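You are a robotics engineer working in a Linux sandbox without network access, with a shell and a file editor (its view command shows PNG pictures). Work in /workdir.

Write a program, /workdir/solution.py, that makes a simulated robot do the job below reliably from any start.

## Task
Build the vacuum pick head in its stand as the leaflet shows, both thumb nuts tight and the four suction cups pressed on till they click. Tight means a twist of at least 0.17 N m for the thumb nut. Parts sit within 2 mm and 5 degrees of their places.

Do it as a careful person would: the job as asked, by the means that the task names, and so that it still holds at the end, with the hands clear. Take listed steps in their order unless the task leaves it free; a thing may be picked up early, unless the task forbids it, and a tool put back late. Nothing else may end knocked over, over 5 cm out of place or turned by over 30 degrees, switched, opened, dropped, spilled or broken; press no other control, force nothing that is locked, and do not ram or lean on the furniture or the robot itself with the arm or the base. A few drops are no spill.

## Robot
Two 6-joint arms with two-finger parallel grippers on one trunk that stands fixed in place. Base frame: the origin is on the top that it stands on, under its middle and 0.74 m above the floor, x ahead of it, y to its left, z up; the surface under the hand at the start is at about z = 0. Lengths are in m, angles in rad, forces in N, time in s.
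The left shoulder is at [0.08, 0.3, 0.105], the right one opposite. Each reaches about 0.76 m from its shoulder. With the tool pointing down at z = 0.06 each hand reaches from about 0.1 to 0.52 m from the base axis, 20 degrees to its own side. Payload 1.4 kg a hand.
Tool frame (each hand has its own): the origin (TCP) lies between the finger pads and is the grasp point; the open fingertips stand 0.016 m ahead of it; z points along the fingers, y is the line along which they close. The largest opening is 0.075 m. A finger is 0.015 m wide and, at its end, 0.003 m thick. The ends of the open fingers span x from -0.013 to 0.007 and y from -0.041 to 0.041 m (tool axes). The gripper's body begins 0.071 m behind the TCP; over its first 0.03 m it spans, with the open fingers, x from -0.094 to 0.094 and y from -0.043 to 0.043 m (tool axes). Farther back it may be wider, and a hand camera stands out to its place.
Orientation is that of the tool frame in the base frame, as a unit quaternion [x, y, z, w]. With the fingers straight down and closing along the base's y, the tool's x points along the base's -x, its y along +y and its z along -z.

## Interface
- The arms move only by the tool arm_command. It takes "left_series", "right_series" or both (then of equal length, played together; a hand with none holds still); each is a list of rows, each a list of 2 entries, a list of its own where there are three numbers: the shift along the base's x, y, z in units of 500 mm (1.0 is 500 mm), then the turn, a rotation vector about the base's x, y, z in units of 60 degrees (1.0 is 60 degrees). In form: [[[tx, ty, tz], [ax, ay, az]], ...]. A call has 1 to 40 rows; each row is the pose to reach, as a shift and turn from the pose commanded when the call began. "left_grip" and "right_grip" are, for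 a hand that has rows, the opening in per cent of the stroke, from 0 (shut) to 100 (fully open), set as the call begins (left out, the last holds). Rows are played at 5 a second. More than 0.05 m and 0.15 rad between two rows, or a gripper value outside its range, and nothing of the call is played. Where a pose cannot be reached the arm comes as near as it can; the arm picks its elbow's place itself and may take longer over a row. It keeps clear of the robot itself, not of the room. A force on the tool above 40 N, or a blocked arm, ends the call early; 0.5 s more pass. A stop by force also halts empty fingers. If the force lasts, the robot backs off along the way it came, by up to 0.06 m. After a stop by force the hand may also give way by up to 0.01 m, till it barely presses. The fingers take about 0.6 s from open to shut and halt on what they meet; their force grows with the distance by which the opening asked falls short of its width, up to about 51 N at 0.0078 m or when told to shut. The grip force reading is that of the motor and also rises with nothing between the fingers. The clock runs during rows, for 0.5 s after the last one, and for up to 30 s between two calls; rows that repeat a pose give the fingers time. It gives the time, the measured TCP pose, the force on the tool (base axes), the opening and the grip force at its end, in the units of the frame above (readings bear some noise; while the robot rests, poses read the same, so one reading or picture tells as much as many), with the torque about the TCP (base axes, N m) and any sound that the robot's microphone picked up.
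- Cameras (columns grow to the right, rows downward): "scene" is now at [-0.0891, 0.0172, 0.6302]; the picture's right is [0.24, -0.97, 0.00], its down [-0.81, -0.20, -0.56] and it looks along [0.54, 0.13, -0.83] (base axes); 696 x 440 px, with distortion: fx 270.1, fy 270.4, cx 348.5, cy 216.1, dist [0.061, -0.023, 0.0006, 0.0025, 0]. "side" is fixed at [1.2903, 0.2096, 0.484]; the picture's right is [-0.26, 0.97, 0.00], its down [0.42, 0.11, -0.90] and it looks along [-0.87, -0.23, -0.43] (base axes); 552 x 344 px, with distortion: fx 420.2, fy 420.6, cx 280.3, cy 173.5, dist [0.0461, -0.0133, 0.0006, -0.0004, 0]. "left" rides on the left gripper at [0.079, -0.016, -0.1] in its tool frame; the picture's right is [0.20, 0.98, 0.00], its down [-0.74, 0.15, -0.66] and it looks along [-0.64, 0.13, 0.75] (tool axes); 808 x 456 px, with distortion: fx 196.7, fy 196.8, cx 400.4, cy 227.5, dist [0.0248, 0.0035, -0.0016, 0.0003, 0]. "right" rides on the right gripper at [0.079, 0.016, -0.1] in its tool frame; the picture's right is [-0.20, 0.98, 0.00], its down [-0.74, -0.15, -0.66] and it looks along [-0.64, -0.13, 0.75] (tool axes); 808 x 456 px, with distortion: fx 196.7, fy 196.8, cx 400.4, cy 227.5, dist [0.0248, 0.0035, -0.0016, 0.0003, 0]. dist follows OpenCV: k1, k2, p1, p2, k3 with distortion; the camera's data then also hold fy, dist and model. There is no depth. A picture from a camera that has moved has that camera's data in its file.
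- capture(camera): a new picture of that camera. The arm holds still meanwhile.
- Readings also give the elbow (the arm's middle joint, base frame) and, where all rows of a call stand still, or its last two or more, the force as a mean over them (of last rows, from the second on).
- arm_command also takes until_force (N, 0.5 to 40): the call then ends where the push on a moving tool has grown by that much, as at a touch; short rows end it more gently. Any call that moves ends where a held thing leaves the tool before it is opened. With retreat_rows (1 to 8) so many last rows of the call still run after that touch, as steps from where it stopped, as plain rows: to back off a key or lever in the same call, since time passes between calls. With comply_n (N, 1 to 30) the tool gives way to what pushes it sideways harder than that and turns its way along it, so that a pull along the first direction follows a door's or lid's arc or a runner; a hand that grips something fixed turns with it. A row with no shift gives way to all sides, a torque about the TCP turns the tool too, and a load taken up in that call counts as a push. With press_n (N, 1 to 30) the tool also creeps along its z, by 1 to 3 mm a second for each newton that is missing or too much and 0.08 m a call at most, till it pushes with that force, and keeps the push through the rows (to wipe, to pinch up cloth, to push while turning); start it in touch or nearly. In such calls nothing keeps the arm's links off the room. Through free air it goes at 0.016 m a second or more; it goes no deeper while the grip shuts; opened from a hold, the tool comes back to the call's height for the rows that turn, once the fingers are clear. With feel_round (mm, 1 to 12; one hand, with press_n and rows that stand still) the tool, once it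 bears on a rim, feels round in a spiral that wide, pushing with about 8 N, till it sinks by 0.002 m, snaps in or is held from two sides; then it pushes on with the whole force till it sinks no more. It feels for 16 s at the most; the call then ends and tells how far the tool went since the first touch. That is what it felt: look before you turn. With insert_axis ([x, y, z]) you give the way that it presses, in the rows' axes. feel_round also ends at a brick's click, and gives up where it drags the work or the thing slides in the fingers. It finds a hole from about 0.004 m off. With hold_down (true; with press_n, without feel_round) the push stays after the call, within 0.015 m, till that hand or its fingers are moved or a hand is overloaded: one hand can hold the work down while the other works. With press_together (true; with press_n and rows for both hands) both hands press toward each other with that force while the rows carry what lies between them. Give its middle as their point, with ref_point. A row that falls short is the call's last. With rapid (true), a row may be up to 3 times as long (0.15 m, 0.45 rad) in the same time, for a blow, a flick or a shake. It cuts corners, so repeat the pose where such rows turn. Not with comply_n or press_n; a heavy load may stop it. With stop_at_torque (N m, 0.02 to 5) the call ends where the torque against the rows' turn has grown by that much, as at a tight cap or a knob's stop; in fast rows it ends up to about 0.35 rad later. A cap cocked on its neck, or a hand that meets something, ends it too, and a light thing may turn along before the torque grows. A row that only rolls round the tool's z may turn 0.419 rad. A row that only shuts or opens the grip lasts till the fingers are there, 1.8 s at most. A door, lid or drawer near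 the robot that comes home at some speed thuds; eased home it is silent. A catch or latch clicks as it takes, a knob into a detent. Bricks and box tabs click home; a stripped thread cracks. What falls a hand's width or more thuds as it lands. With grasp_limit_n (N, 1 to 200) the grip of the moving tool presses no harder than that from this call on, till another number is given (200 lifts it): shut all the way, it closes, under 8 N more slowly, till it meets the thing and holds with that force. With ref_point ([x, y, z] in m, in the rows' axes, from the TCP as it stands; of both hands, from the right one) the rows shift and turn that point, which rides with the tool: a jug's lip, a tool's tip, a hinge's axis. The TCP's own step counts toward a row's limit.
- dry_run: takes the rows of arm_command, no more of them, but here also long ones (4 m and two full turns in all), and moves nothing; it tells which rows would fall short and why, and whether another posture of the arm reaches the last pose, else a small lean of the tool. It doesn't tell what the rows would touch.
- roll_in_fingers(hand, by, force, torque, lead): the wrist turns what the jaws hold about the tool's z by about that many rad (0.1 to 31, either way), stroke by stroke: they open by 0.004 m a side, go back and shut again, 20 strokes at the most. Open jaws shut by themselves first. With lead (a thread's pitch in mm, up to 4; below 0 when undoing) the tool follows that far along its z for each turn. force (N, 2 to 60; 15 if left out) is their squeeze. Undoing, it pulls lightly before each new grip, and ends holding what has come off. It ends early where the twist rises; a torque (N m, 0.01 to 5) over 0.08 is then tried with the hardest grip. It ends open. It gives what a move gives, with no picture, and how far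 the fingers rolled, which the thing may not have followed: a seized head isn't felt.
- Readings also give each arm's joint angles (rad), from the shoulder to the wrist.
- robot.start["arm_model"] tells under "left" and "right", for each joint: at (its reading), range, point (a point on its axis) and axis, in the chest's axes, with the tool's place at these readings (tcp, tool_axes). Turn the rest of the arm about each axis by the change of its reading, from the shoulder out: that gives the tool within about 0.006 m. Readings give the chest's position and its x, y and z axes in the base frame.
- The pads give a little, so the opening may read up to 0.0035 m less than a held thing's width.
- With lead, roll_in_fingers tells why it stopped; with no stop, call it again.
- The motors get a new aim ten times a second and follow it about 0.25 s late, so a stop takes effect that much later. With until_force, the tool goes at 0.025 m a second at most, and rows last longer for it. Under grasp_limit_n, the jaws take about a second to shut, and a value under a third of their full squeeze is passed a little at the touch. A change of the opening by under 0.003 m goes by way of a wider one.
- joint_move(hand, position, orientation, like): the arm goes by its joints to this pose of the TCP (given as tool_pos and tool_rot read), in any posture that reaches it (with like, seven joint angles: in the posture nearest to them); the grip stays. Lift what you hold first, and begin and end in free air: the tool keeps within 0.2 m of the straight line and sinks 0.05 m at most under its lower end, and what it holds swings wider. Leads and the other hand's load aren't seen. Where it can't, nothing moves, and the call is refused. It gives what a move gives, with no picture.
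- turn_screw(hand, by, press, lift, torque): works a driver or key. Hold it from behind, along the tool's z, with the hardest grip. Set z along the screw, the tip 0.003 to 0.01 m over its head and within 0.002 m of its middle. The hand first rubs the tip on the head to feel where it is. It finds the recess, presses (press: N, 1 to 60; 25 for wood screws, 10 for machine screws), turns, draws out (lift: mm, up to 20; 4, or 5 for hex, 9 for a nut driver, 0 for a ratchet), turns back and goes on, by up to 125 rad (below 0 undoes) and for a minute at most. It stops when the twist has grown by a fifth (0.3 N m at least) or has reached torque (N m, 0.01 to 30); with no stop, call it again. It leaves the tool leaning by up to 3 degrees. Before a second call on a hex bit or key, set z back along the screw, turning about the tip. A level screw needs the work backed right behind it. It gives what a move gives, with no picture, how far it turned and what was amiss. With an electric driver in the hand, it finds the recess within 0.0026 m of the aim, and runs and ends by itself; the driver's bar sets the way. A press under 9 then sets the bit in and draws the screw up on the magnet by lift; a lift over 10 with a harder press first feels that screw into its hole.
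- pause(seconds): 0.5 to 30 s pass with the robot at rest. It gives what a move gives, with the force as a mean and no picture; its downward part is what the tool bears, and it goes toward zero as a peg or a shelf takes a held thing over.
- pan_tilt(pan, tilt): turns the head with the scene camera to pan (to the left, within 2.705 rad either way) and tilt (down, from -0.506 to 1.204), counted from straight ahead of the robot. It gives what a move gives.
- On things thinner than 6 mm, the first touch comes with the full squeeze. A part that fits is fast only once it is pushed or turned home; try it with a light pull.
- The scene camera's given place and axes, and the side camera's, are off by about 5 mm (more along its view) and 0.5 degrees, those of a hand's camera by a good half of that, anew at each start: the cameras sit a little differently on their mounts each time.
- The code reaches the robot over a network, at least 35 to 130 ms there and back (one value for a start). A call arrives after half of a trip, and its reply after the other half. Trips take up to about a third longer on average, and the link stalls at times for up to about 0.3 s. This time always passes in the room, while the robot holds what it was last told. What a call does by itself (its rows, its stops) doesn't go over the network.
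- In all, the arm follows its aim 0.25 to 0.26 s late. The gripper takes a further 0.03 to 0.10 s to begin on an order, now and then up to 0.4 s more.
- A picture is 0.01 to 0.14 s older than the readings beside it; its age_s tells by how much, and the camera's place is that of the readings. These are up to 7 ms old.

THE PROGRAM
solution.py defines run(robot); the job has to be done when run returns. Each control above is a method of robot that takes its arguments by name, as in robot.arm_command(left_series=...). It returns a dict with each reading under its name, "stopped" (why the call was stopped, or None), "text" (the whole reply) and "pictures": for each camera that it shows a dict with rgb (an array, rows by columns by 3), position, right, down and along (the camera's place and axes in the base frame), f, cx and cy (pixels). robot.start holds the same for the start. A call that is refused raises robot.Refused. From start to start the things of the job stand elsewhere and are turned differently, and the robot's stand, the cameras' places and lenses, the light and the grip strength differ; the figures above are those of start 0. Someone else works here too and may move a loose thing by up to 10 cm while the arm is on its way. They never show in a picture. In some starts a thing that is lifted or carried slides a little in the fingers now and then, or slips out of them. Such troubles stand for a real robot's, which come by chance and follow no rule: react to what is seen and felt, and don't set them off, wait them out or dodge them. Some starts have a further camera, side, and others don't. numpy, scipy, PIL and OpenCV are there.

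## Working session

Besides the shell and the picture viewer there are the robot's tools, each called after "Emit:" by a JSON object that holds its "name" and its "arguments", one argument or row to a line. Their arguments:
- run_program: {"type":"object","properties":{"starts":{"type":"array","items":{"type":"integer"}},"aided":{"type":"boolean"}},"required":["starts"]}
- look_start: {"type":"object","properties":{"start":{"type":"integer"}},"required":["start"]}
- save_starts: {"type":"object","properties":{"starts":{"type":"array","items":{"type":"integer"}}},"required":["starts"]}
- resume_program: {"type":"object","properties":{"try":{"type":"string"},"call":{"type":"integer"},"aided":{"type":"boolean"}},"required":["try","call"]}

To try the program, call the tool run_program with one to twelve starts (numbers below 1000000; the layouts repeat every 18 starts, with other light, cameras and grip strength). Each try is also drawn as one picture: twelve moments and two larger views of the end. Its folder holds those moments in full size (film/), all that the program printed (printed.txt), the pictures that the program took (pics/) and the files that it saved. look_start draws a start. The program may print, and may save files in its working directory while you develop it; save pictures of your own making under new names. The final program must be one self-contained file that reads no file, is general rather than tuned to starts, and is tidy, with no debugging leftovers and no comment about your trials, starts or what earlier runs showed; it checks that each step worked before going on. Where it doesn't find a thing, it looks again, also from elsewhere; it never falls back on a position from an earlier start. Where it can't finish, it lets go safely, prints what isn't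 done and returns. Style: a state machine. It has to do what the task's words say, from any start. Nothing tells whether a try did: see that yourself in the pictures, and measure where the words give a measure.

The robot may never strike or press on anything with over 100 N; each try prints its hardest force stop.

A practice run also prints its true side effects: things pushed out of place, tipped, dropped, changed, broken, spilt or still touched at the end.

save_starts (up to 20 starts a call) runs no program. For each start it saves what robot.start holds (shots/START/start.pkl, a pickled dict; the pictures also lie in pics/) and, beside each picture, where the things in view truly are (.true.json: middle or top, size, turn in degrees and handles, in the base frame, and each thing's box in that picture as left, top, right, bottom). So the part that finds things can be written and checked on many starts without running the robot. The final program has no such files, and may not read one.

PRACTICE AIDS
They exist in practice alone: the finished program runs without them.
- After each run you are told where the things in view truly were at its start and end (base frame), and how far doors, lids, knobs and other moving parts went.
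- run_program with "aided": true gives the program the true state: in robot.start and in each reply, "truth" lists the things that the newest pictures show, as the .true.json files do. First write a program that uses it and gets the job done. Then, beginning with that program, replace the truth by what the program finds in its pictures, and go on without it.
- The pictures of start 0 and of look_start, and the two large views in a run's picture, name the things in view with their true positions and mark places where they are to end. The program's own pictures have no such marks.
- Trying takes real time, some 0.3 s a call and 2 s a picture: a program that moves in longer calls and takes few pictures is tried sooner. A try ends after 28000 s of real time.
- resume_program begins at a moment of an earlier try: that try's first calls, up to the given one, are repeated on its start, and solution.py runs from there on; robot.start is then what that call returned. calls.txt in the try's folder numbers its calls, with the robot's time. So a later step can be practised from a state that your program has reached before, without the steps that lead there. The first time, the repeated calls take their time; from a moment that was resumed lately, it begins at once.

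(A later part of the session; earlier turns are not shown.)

View /workdir/pics/m0.png

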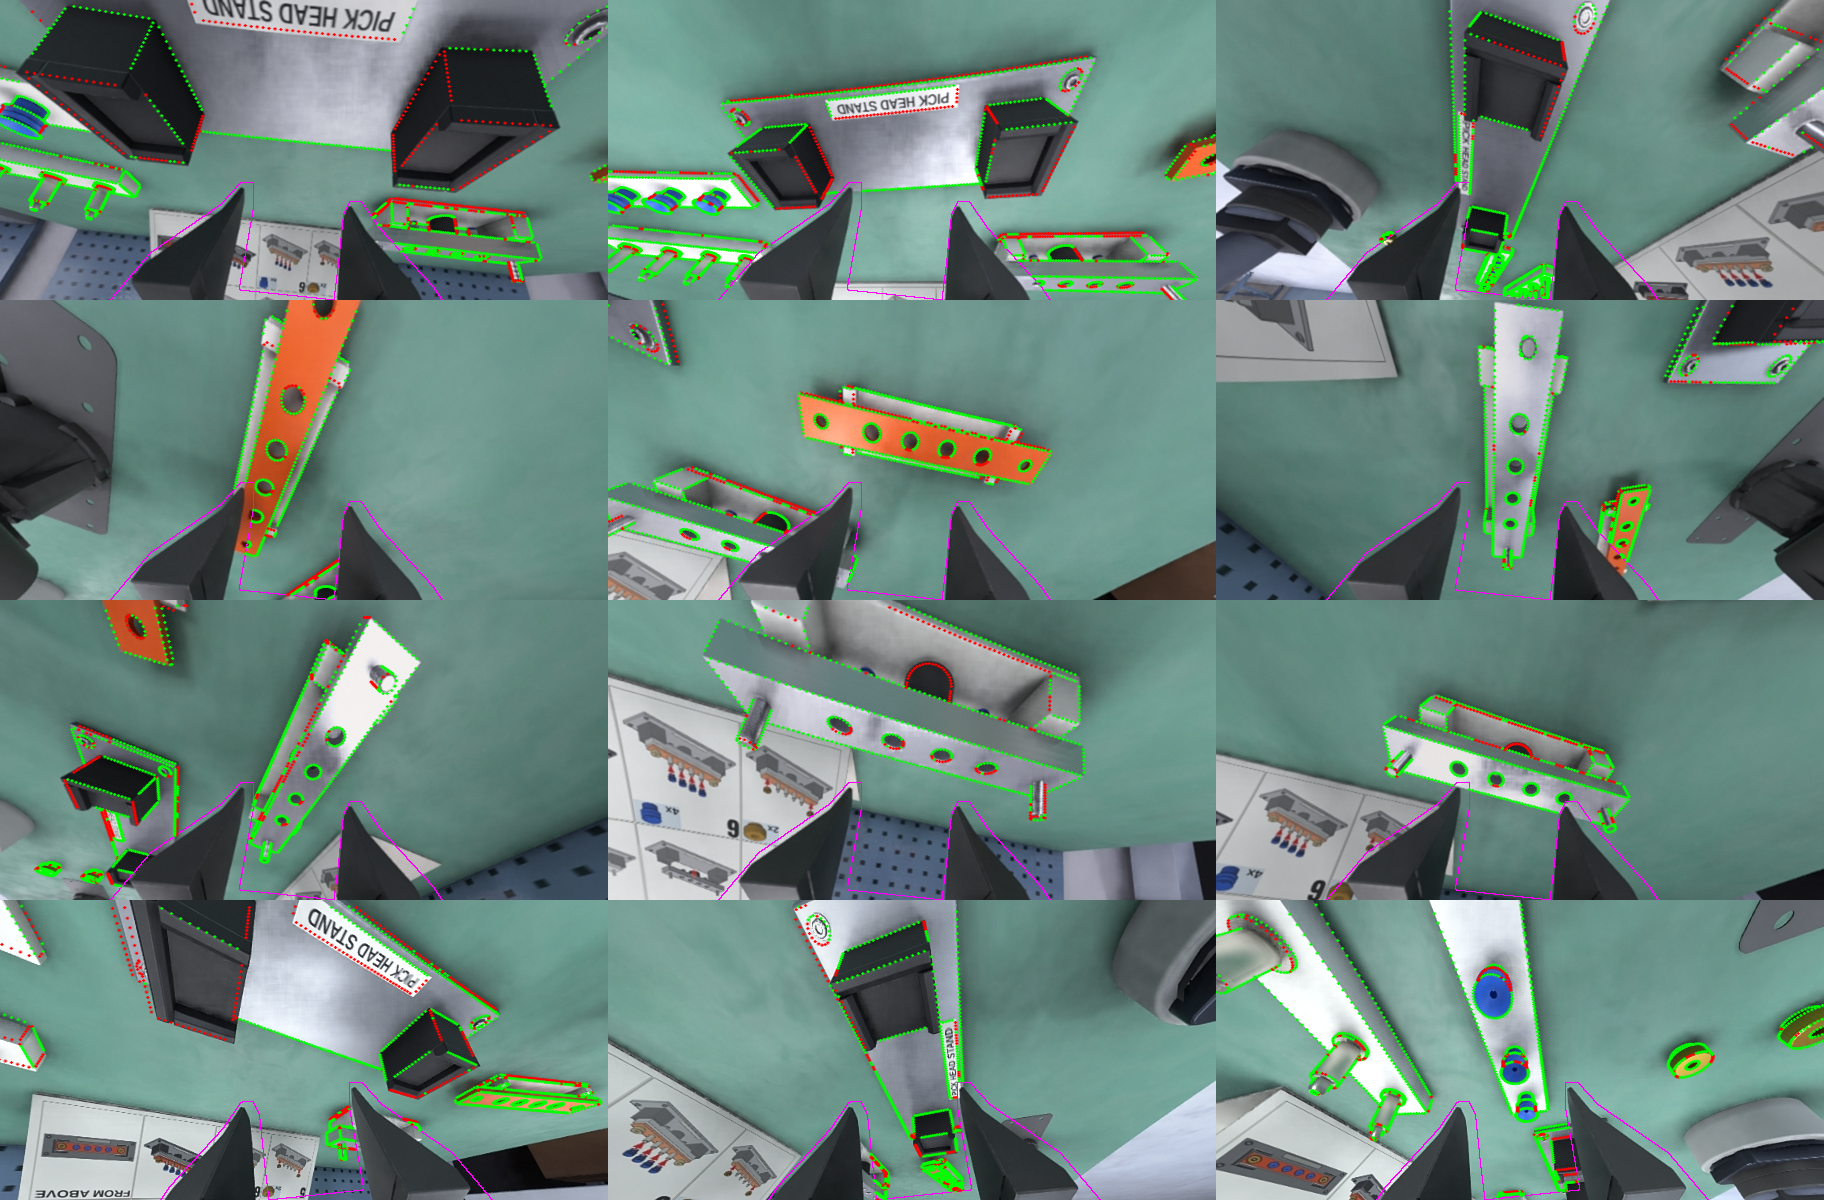

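```bash
cd /workdir; ls; ls dev runs; wc -l dev/*.py; cat dev/base1.py
```

```text
dev
pics
runs
shots
solution.py
start0
dev:
ba.py
ba0.pkl
base0.py
base1.py
dims.py
fing.py
models.py
ortho.py
p_fit.py
p_geom.py
p_shape.py
p_view.py
util.py

runs:
002_start9
003_start9
004_start9
005_start9
006_start13
006_start14
006_start9
   59 dev/ba.py
   25 dev/base0.py
   78 dev/base1.py
   25 dev/dims.py
   38 dev/fing.py
   54 dev/models.py
   22 dev/ortho.py
  124 dev/p_fit.py
   84 dev/p_geom.py
   93 dev/p_shape.py
   76 dev/p_view.py
   36 dev/util.py
  714 total
import numpy as np, time, pickle
from scipy.spatial.transform import Rotation as Rot
np.set_printoptions(precision=4,suppress=True,linewidth=200)
def Rx(a): c,s=np.cos(a),np.sin(a); return np.array([[1,0,0],[0,c,-s],[0,s,c]])
def Ry(a): c,s=np.cos(a),np.sin(a); return np.array([[c,0,s],[0,1,0],[-s,0,c]])
def Rz(a): c,s=np.cos(a),np.sin(a); return np.array([[c,-s,0],[s,c,0],[0,0,1]])
def rotvec(R): return Rot.from_matrix(R).as_rotvec()
def rotmat(w): return Rot.from_rotvec(w).as_matrix()
DOWN=np.diag([-1.,1,-1])
def tool_rot(yaw=0,pitch=0,roll=0):
    return Rz(np.radians(yaw))@Ry(-np.radians(pitch))@DOWN@Rz(np.radians(roll))
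R0=np.array([[0,0,1.],[0,1,0],[-1,0,0]])
L1,L2,A2=0.264,np.hypot(0.245,0.06),np.arctan2(0.06,0.245)
LO=np.array([-2.583,-1.536,0.035,-1.536,0.035,-2.059]);HI=np.array([3.019,2.059,3.054,1.536,3.107,2.059])
SG={'left':-1,'right':1}
def fk(h,q):
    s=SG[h];B=np.array([0.06,-0.3*s,0.105]);R=Rz(s*q[0])
    p=B+R@[0.02,0,0];R=R@Ry(q[1]);p=p+R@[0,0,L1];R=R@Ry(q[2]-np.pi/2);p=p+R@[0.245,0,0.06]
    R=R@Ry(q[3]);p=p+R@[0.074,0,0];R=R@Rz(-s*(q[4]-np.pi/2))@Rx(s*q[5])@R0
    return p+R@[0.044,0,0.1663],R
def ik(h,p,R):
    s=SG[h];W=p-R@[0.044,0,0.1663]-[0.06,-0.3*s,0.105]
    yaw=np.arctan2(W[1],W[0]);M=Rz(-yaw)@R@R0.T
    b=np.arcsin(np.clip(M[1,0],-1,1));phi=np.arctan2(-M[2,0],M[0,0]);c=np.arctan2(-M[1,2],M[1,1])
    r=np.hypot(W[0],W[1])-0.02-0.074*np.cos(phi);z=W[2]+0.074*np.sin(phi);d=np.hypot(r,z)
    if d>L1+L2-1e-4: return None
    e=np.arccos(np.clip((d*d-L1*L1-L2*L2)/(2*L1*L2),-1,1))
    q2=np.arctan2(r,z)-np.arctan2(L2*np.sin(e),L1+L2*np.cos(e));q3=e+A2
    return np.array([s*yaw,q2,q3,phi-q2-q3+np.pi/2,np.pi/2-s*b,s*c])
def ok(q,m=0.02): return q is not None and (q>LO+m).all() and (q<HI-m).all()
LOG=[]
class Arm:
    def __init__(s,robot,hand):
        s.r=robot;s.h=hand;s.last=robot.start
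        s.cp,s.cR=s.meas()
    def q(s): return np.delete(s.last[s.h+'_joint angles'],2)
    def meas(s): return np.array(s.last[s.h+'_tool_pos']),Rot.from_quat(s.last[s.h+'_tool_rot']).as_matrix()
    def play(s,poses,grip=None,verbose=False,quiet=False,**kw):
        for i in range(0,len(poses),40):
            ch=poses[i:i+40]
            rows=[[((p-s.cp)/0.5).tolist(),(rotvec(R@s.cR.T)/(np.pi/3)).tolist()] for p,R in ch]
            a={s.h+'_series':rows}
            if grip is not None:a[s.h+'_grip']=grip
            t=time.time()
            s.last=s.r.arm_command(**a,**kw)
            s.cp,s.cR=ch[-1]
            mp,mR=s.meas()
            LOG.append(dict(h=s.h,cp=s.cp,cR=s.cR,rep={k:v for k,v in s.last.items() if k!='pictures'}))
            extra=[l for l in s.last['text'].split('\n') if not l.startswith(('left_','right_','time','chest','head')) and 'joints allow' not in l]
            if not quiet: print(s.h,'cmd',s.cp,'err mm',((mp-s.cp)*1000).round(1),'rot',np.degrees(rotvec(mR@s.cR.T)).round(2),'F',s.last[s.h+'_contact_force'],'w',s.last[s.h+'_width'],'t',s.last['time'],s.last['stopped'],extra)
            if verbose: print(s.last['text'])
            if s.last['stopped'] or any('out of reach' in l for l in extra):
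                s.cp,s.cR=mp,mR
                break
        return s.last
    def line(s,p=None,R=None,step=0.03,astep=0.12,hold=0,**kw):
        p=s.cp if p is None else np.array(p,float);R=s.cR if R is None else R
        d=p-s.cp;w=rotvec(R@s.cR.T)
        n=max(1,int(np.ceil(max(np.linalg.norm(d)/step,np.linalg.norm(w)/astep))))
        poses=[(s.cp+d*k/n,rotmat(w*k/n)@s.cR) for k in list(range(1,n+1))+[n]*hold]
        return s.play(poses,**kw)
    def joint(s,p,R,step=0.04,astep=0.13,hold=0,**kw):
        q0=ik(s.h,s.cp,s.cR);q1=ik(s.h,np.array(p,float),R)
        if not ok(q1): print('unreachable',p,q1);return None
        for n in range(1,200):
            poses=[fk(s.h,q0+(q1-q0)*k/n) for k in range(n+1)]
            if all(np.linalg.norm(a[0]-b[0])<step and np.linalg.norm(rotvec(a[1]@b[1].T))<astep for a,b in zip(poses,poses[1:])):break
        return s.play(poses[1:]+poses[-1:]*hold,**kw)
    def cap(s,cam=None):
        r=s.r.capture(camera=cam or s.h)
        LOG.append(dict(cap=cam or s.h,rep={k:v for k,v in r.items() if k!='pictures'}))
        return r['pictures'][cam or s.h]
def save(): pickle.dump(LOG,open('log.pkl','wb'))
def jac(h,q):
    p,R=fk(h,q);J=np.zeros((6,6))
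    for i in range(6):
        d=np.array(q,float);d[i]+=1e-6;p2,R2=fk(h,d);J[:3,i]=(p2-p)/1e-6;J[3:,i]=rotvec(R2@R.T)/1e-6
    return J
```

```bash
cd /workdir/dev; cat p_geom.py p_shape.py p_view.py p_fit.py
```

```text
import cv2
import numpy as np
from scipy.spatial.transform import Rotation

MM = 0.001
DEG = np.pi / 180
UP = np.array([0.0, 0.0, 1.0])


# ---------------------------------------------------------------- poses

def rot_x(a):
    c, s = np.cos(a), np.sin(a)
    return np.array([[1, 0, 0], [0, c, -s], [0, s, c]])


def rot_y(a):
    c, s = np.cos(a), np.sin(a)
    return np.array([[c, 0, s], [0, 1, 0], [-s, 0, c]])


def rot_z(a):
    c, s = np.cos(a), np.sin(a)
    return np.array([[c, -s, 0], [s, c, 0], [0, 0, 1]])


def rot_of(vector):
    return cv2.Rodrigues(np.array(vector, float))[0]


def vector_of(R):
    return Rotation.from_matrix(R).as_rotvec()


def pose(R=None, p=(0, 0, 0)):
    T = np.eye(4)
    if R is not None:
        T[:3, :3] = R
    T[:3, 3] = p
    return T


def flat_pose(x, y, yaw, z=0.0):
    return pose(rot_z(yaw), (x, y, z))


def small_pose(twist):
    """Pose of a shift (first three numbers) and a rotation vector (last three)."""
    return pose(rot_of(twist[3:]), twist[:3])


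def inverse(T):
    return pose(T[:3, :3].T, -T[:3, :3].T @ T[:3, 3])


def apply(T, points):
    return np.asarray(points, float) @ T[:3, :3].T + T[:3, 3]


def shifted(T, shift):
    return pose(T[:3, :3], T[:3, 3] + shift)


def difference(A, B):
    """Shift and rotation vector, in the outer frame, that take pose B to pose A."""
    return np.r_[A[:3, 3] - B[:3, 3], vector_of(A[:3, :3] @ B[:3, :3].T)]


def yaw_of(T):
    return np.arctan2(T[1, 0], T[0, 0])


def tilt_of(T):
    return np.arccos(np.clip(T[2, 2], -1, 1))


def wrap(angle, period=2 * np.pi):
    return (angle + period / 2) % period - period / 2


def norm(v):
    return float(np.linalg.norm(v))


# ---------------------------------------------------------------- shapes

class Shape:
    """A rigid thing made of boxes and turned bodies; its sizes are given in millimetres."""

    def __init__(self, spacing=3.0):
        self.spacing = spacing * MM
        self.boxes, self.cylinders, self.cones = [], [], []
        self.samples = []           # point, tangent and the normals of the two faces that meet there
        self.table = None

    def line(self, a, b, normal=UP, other=UP):
        a, b = np.array(a, float) * MM, np.array(b, float) * MM
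        n = max(1, int(norm(b - a) / self.spacing - 0.27))
        for t in (np.arange(n) + 1) / (n + 1):
            self.samples.append(np.r_[a + t * (b - a), (b - a) / norm(b - a), normal, other])
        return self

    def box(self, lo, hi, edges="top side foot"):
        lo, hi = np.array(lo, float), np.array(hi, float)
        self.boxes.append((lo * MM, hi * MM))
        axes = np.eye(3)
        for k in range(3):
            i, j = (k + 1) % 3, (k + 2) % 3
            for si in (-1, 1):
                for sj in (-1, 1):
                    a = lo.copy()
                    a[i], a[j] = (hi if si > 0 else lo)[i], (hi if sj > 0 else lo)[j]
                    b = a.copy()
                    b[k] = hi[k]
                    if ("side" if k == 2 else "top" if a[2] == hi[2] else "foot") in edges:
                        self.line(a, b, si * axes[i], sj * axes[j])
        return self

    def ring(self, x, y, z, r, faces=((0, 1), (0, 1))):
        """A level circle; faces holds the (outward, upward) normals of the surfaces that meet in it."""
        n = max(12, int(2 * np.pi * r * MM / self.spacing * 1.5 + 0.27))
        for a in 2 * np.pi * (np.arange(n) + 0.5) / n:
            out = np.array([np.cos(a), np.sin(a), 0])
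            self.samples.append(np.r_[(np.array([x, y, z]) + r * out) * MM, np.cross(UP, out),
                                      faces[0][0] * out + faces[0][1] * UP, faces[1][0] * out + faces[1][1] * UP])
        return self

    def turned(self, x, y, z0, z1, r0, r1=None, rims="top foot"):
        r1 = r0 if r1 is None else r1
        self.cylinders.append(np.array([x, y, z0, z1, min(r0, r1)]) * MM)
        n = max(1, int((z1 - z0) * MM / self.spacing * 1.5 - 0.27))
        for t in (np.arange(n) + 1) / (n + 1):
            self.cones.append([x * MM, y * MM, (z0 + t * (z1 - z0)) * MM, (r0 + t * (r1 - r0)) * MM,
                               (r1 - r0) / (z1 - z0)])
        wall = (z1 - z0, r0 - r1)
        if "top" in rims:
            self.ring(x, y, z1, r1, (wall, (0, 1)))
        if "foot" in rims:
            self.ring(x, y, z0, r0, (wall, (0, -1)))
        return self

    def outline(self, eye):
        """Edge points, their tangents and whether they face an eye at this place (own frame)."""
        if self.table is None:
            self.table = np.array(self.samples).reshape(-1, 12), np.array(self.cones).reshape(-1, 5)
        samples, cones = self.table
        sight = eye - samples[:, :3]
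        points, tangents = [samples[:, :3]], [samples[:, 3:6]]
        facing = [np.maximum((sight * samples[:, 6:9]).sum(1), (sight * samples[:, 9:]).sum(1)) > 0]
        x, y, z, r, slope = cones.T
        cosine = (r + (eye[2] - z) * slope) / np.maximum(np.hypot(eye[0] - x, eye[1] - y), 1e-6)
        for side in (-1, 1):
            a = np.arctan2(eye[1] - y, eye[0] - x) + side * np.arccos(np.clip(cosine, -1, 1))
            points.append(np.c_[x + r * np.cos(a), y + r * np.sin(a), z])
            tangents.append(np.c_[slope * np.cos(a), slope * np.sin(a), np.ones(len(a))])
            facing.append(np.abs(cosine) < 0.95)
        return np.vstack(points), np.vstack(tangents), np.concatenate(facing)

    def hides(self, eye, points, grow):
        """Which points this shape, grown by so much, hides from the eye (own frame)."""
        d = points - eye
        d = np.where(np.abs(d) < 1e-9, 1e-9, d)
        hidden = np.zeros(len(points), bool)
        for lo, hi in self.boxes:
            a, b = (lo - grow - eye) / d, (hi + grow - eye) / d
            hidden |= np.maximum(np.minimum(a, b).max(1), 0) < np.minimum(np.maximum(a, b).min(1), 1)
        flat = (d[:, :2] ** 2).sum(1)
        for x, y, z0, z1, r in self.cylinders:
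            o = eye[:2] - (x, y)
            middle = -(d[:, :2] @ o) / flat
            half = np.sqrt(np.maximum(middle ** 2 - (o @ o - (r + grow) ** 2) / flat, 0))
            a, b = (z0 - grow - eye[2]) / d[:, 2], (z1 + grow - eye[2]) / d[:, 2]
            enter = np.maximum(np.maximum(middle - half, np.minimum(a, b)), 0)
            hidden |= enter < np.minimum(np.minimum(middle + half, np.maximum(a, b)), 1)
        return hidden


# ---------------------------------------------------------------- pictures

class View:
    """One picture with its camera."""

    def __init__(self, picture):
        self.rgb = np.ascontiguousarray(np.asarray(picture["rgb"])[:, :, :3]).astype(np.float32)
        self.height, self.width = self.rgb.shape[:2]
        self.focal = np.array([picture["f"], picture.get("fy", picture["f"])], float)
        self.centre = np.array([picture["cx"], picture["cy"]], float)
        self.dist = np.array(picture.get("dist", np.zeros(5)), float)
        axes = np.column_stack([picture["right"], picture["down"], picture["along"]])
        u, _, vt = np.linalg.svd(axes)
        self.told = pose(u @ vt, picture["position"])
        self.blind = np.zeros((self.height, self.width), np.uint8)
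        soft = cv2.GaussianBlur(self.rgb, (0, 0), 0.6)
        grey = soft.mean(2, keepdims=True)
        self.colours = np.ascontiguousarray((grey + 1.5 * (soft - grey)) / np.sqrt(3), np.float32)
        self.maps = {}

    def project(self, points):
        """Pixels of points in the camera's frame."""
        depth = np.maximum(points[..., 2], 1e-3)
        x, y = np.clip(points[..., 0] / depth, -3, 3), np.clip(points[..., 1] / depth, -3, 3)
        k1, k2, p1, p2, k3 = self.dist
        r2 = x * x + y * y
        rim = np.minimum(r2, 1.2 * ((self.width / 2) ** 2 + (self.height / 2) ** 2) / self.focal[0] ** 2)
        radial = 1 + rim * (k1 + rim * (k2 + rim * k3))
        u = x * radial + 2 * p1 * x * y + p2 * (r2 + 2 * x * x)
        v = y * radial + p1 * (r2 + 2 * y * y) + 2 * p2 * x * y
        return np.stack([u, v], -1) * self.focal + self.centre

    def rays(self, pixels):
        """Lines of sight in the camera's frame, one metre deep."""
        K = np.array([[self.focal[0], 0, self.centre[0]], [0, self.focal[1], self.centre[1]], [0, 0, 1]])
        flat = cv2.undistortPoints(np.array(pixels, float).reshape(-1, 1, 2), K, self.dist).reshape(-1, 2)
        return np.c_[flat, np.ones(len(flat))]

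    def shows(self, points, border=4):
        uv = self.project(points)
        inside = (points[:, 2] > 0.02) & (uv > border).all(1) & (uv < (self.width - border, self.height - border)).all(1)
        at = np.where(inside[:, None], uv, 0).round().astype(int)
        return inside & (self.blind[at[:, 1], at[:, 0]] == 0)

    def sample(self, image, pixels):
        pixels = np.asarray(pixels, np.float32)
        return cv2.remap(image, pixels[..., 0], pixels[..., 1], cv2.INTER_LINEAR, borderMode=cv2.BORDER_REPLICATE)

    def edges_across(self, pixels, normals, reach):
        """Offsets and strengths of the four clearest edges along each normal."""
        steps = np.arange(-np.ceil(reach) - 1.5, np.ceil(reach) + 1.6, 0.5)
        line = pixels[:, None] + steps[None, :, None] * normals[:, None]
        along = normals[:, None, ::-1] * (1, -1)
        profile = sum(self.sample(self.colours, line + t * along) for t in (-1, 0, 1)) / 3
        slope = np.linalg.norm(profile[:, 2:] - profile[:, :-2], axis=2)
        slope[:, 1:-1] = (slope[:, :-2] + 2 * slope[:, 1:-1] + slope[:, 2:]) / 4
        left, middle, right = slope[:, :-2], slope[:, 1:-1], slope[:, 2:]
        strength = np.where((middle > left) & (middle >= right), middle, 0)
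        offset = steps[2:-2] + 0.25 * (left - right) / np.minimum(left - 2 * middle + right, -1e-6)
        best = np.argsort(-strength, axis=1)[:, :4]
        return np.take_along_axis(offset, best, 1), np.take_along_axis(strength, best, 1)

    def edge_maps(self, blur):
        """For each of eight directions, how clear an edge with that normal lies near each pixel."""
        if blur not in self.maps:
            gx = cv2.Sobel(self.colours, cv2.CV_32F, 1, 0, scale=1 / 8)
            gy = cv2.Sobel(self.colours, cv2.CV_32F, 0, 1, scale=1 / 8)
            xx, xy, yy = (gx * gx).sum(2), (gx * gy).sum(2), (gy * gy).sum(2)
            size = np.sqrt(xx + yy)
            clear = size ** 2 / (size ** 2 + 30) * size / (cv2.dilate(size, np.ones((5, 5))) + 1e-3)
            angle = np.arctan2(2 * xy, xx - yy)
            layers = [clear * np.maximum(np.cos(angle - k * np.pi / 4), 0) ** 3 for k in range(8)]
            self.maps[blur] = np.stack([cv2.GaussianBlur(m.astype(np.float32), (0, 0), blur) for m in layers])
        return self.maps[blur]


# ---------------------------------------------------------------- fitting shapes to pictures

class Outline:
    """The visible edge points of some shapes in a view, and how they move with the unknowns.

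    poses_of(x) gives the pose of every shape in the camera's frame. Only the shapes
    listed in `used` give points; all of them can hide points."""

    def __init__(self, view, shapes, poses_of, x, used, groups):
        self.view, self.poses_of = view, poses_of
        poses = poses_of(x)
        back = [inverse(T) for T in poses]
        own, ahead, owner = [np.zeros((0, 3))], [np.zeros((0, 3))], [np.zeros(0, int)]
        for k in used:
            points, tangents, facing = shapes[k].outline(back[k][:3, 3])
            keep = facing & view.shows(apply(poses[k], points))
            own.append(points[keep])
            ahead.append(points[keep] + tangents[keep] * shapes[k].spacing)
            owner.append(np.full(keep.sum(), k))
        self.own, self.owner = np.vstack(own), np.concatenate(owner)
        seen = self.in_camera(poses)
        step = view.project(self.in_camera(poses, np.vstack(ahead))) - view.project(seen)
        length = np.linalg.norm(step, axis=1)
        keep = length > 0.15
        group = np.asarray(groups)[self.owner]
        for k, shape in enumerate(shapes):
            grow = np.where(group == groups[k], -0.3 * MM, 1.5 * MM)
            for amount in np.unique(grow):
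                some = keep & (grow == amount)
                keep[some] = ~shape.hides(back[k][:3, 3], apply(back[k], seen[some]), amount)
        self.own, self.owner = self.own[keep], self.owner[keep]
        self.normals = step[keep][:, ::-1] * (1, -1) / length[keep, None]
        self.share = np.minimum(length[keep] / 3, 1)

    def in_camera(self, poses, points=None):
        T = np.asarray(poses)[self.owner]
        return np.einsum("nij,nj->ni", T[:, :3, :3], self.own if points is None else points) + T[:, :3, 3]

    def pixels(self, x):
        return self.view.project(self.in_camera(self.poses_of(x)))

    def slopes(self, x, basis):
        """Pixel shift of each point per unit of each column of the basis."""
        at = self.pixels(x)
        return np.stack([(self.pixels(x + 1e-4 * b) - at) * 1e4 for b in basis.T], -1)


def search_outline(outline, x, basis, rng):
    """Coarse search for the mix of the basis' columns that lays the outline on the picture's edges."""
    view = outline.view
    some = rng.choice(len(outline.own), 260, p=outline.share / outline.share.sum())
    at, slopes = outline.pixels(x)[some], outline.slopes(x, basis)[some]
    layer = (np.arctan2(outline.normals[some, 1], outline.normals[some, 0]) * 8 / np.pi).round().astype(int) % 8
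    _, spread, modes = np.linalg.svd(slopes.reshape(-1, slopes.shape[2]) / np.sqrt(len(some)), full_matrices=False)
    modes, spread = modes[spread > 0.3], spread[spread > 0.3]
    if not len(modes):
        return np.zeros(basis.shape[1])
    slopes = (slopes @ modes.T).astype(np.float32)
    best = np.zeros((1, len(modes)))
    stages = [(5.0, np.inf, 5000), (3.0, 4.0, 2500), (3.0, 2.0, 2000), (1.5, 1.5, 2000), (1.5, 0.7, 1500)]
    if spread[0] < 5:
        stages = [(3.0, np.inf, 1500)] + stages[3:]
    for blur, pixels, count in stages:
        jitter = rng.standard_normal((count, len(modes))) * np.minimum(1.2, pixels / spread)
        tries = np.vstack([best, best[rng.integers(len(best), size=count)] + jitter])
        uv = at + (tries.astype(np.float32) @ slopes.reshape(-1, len(modes)).T).reshape(len(tries), -1, 2) + 0.5
        u, v = np.clip(uv[..., 0], 0, view.width - 1).astype(int), np.clip(uv[..., 1], 0, view.height - 1).astype(int)
        score = view.edge_maps(blur)[layer, v, u].mean(1)
        score = score / max(score.max(), 1e-6) - 0.006 * (tries ** 2).sum(1)
        best = tries[np.argsort(-score)[:40 if blur > 2 else 15]]
    return best[0] @ modes


class Fit:
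    """Fits unknowns x, with a prior mean and covariance, so that shapes lie on a view's edges."""

    def __init__(self, view, shapes, poses_of, mean, cov, used=None, groups=None, search=True, seed=0):
        used = range(len(shapes)) if used is None else used
        groups = [0] * len(shapes) if groups is None else groups
        size, axes = np.linalg.eigh(cov)
        full = axes * np.sqrt(np.maximum(size, 0))
        self.x, self.cov, self.surprise = np.array(mean, float), cov, 0.0
        self.owner, self.share, self.found = np.zeros(0, int), np.zeros(0), np.zeros(0, bool)
        outline = Outline(view, shapes, poses_of, self.x, used, groups)
        if len(outline.own) < 6:
            return
        slopes = outline.slopes(self.x, full)
        _, spread, modes = np.linalg.svd(slopes.reshape(-1, len(mean)), full_matrices=False)
        basis = full @ modes[spread > 0.05].T
        if not basis.shape[1]:
            basis = full @ modes[:1].T
        mix = search_outline(outline, self.x, basis, np.random.default_rng(seed)) if search else np.zeros(basis.shape[1])
        information = np.eye(len(mix))
        for reach in (4.0, 2.5, 1.5):
            self.x = mean + basis @ mix
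            outline = Outline(view, shapes, poses_of, self.x, used, groups)
            if len(outline.own) < 6:
                return
            self.pixels = outline.pixels(self.x)
            offsets, strengths = view.edges_across(self.pixels, outline.normals, reach + 0.5)
            clear = strengths ** 2 / (strengths ** 2 + 30) * np.sqrt(strengths / (strengths.max(1, keepdims=True) + 1e-6))
            slopes = np.einsum("nk,nkj->nj", outline.normals, outline.slopes(self.x, basis))
            start, rows = mix.copy(), np.arange(len(offsets))
            for width in reach * np.array([1, 0.85, 0.7, 0.6, 0.6]):
                gaps = offsets - (slopes @ (mix - start))[:, None]
                weights = clear * np.maximum(1 - (gaps / (1.5 * width)) ** 2, 0) ** 2
                pick = weights.argmax(1)
                self.gaps, self.weights = gaps[rows, pick], weights[rows, pick] * outline.share / 0.7 ** 2
                information = np.eye(len(mix)) + (slopes.T * self.weights) @ slopes
                mix = mix + np.linalg.solve(information, slopes.T @ (self.weights * self.gaps) - mix)
        self.x = mean + basis @ mix
        self.cov = cov - basis @ (np.eye(len(mix)) - np.linalg.inv(information)) @ basis.T
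        self.surprise = norm(mix)
        self.outline, self.owner, self.share = outline, outline.owner, outline.share
        self.targets = self.pixels + outline.normals * offsets[rows, pick][:, None]
        self.found = (np.abs(self.gaps) < 1.0) & (strengths[rows, pick] > 3.5)

    def support(self, shapes=None):
        """The share of these shapes' visible outline that lies on edges, and how many points that is."""
        some = np.ones(len(self.owner), bool) if shapes is None else np.isin(self.owner, shapes)
        found = self.share[some & self.found].sum()
        return found / max(self.share[some].sum(), 1e-6), found
```

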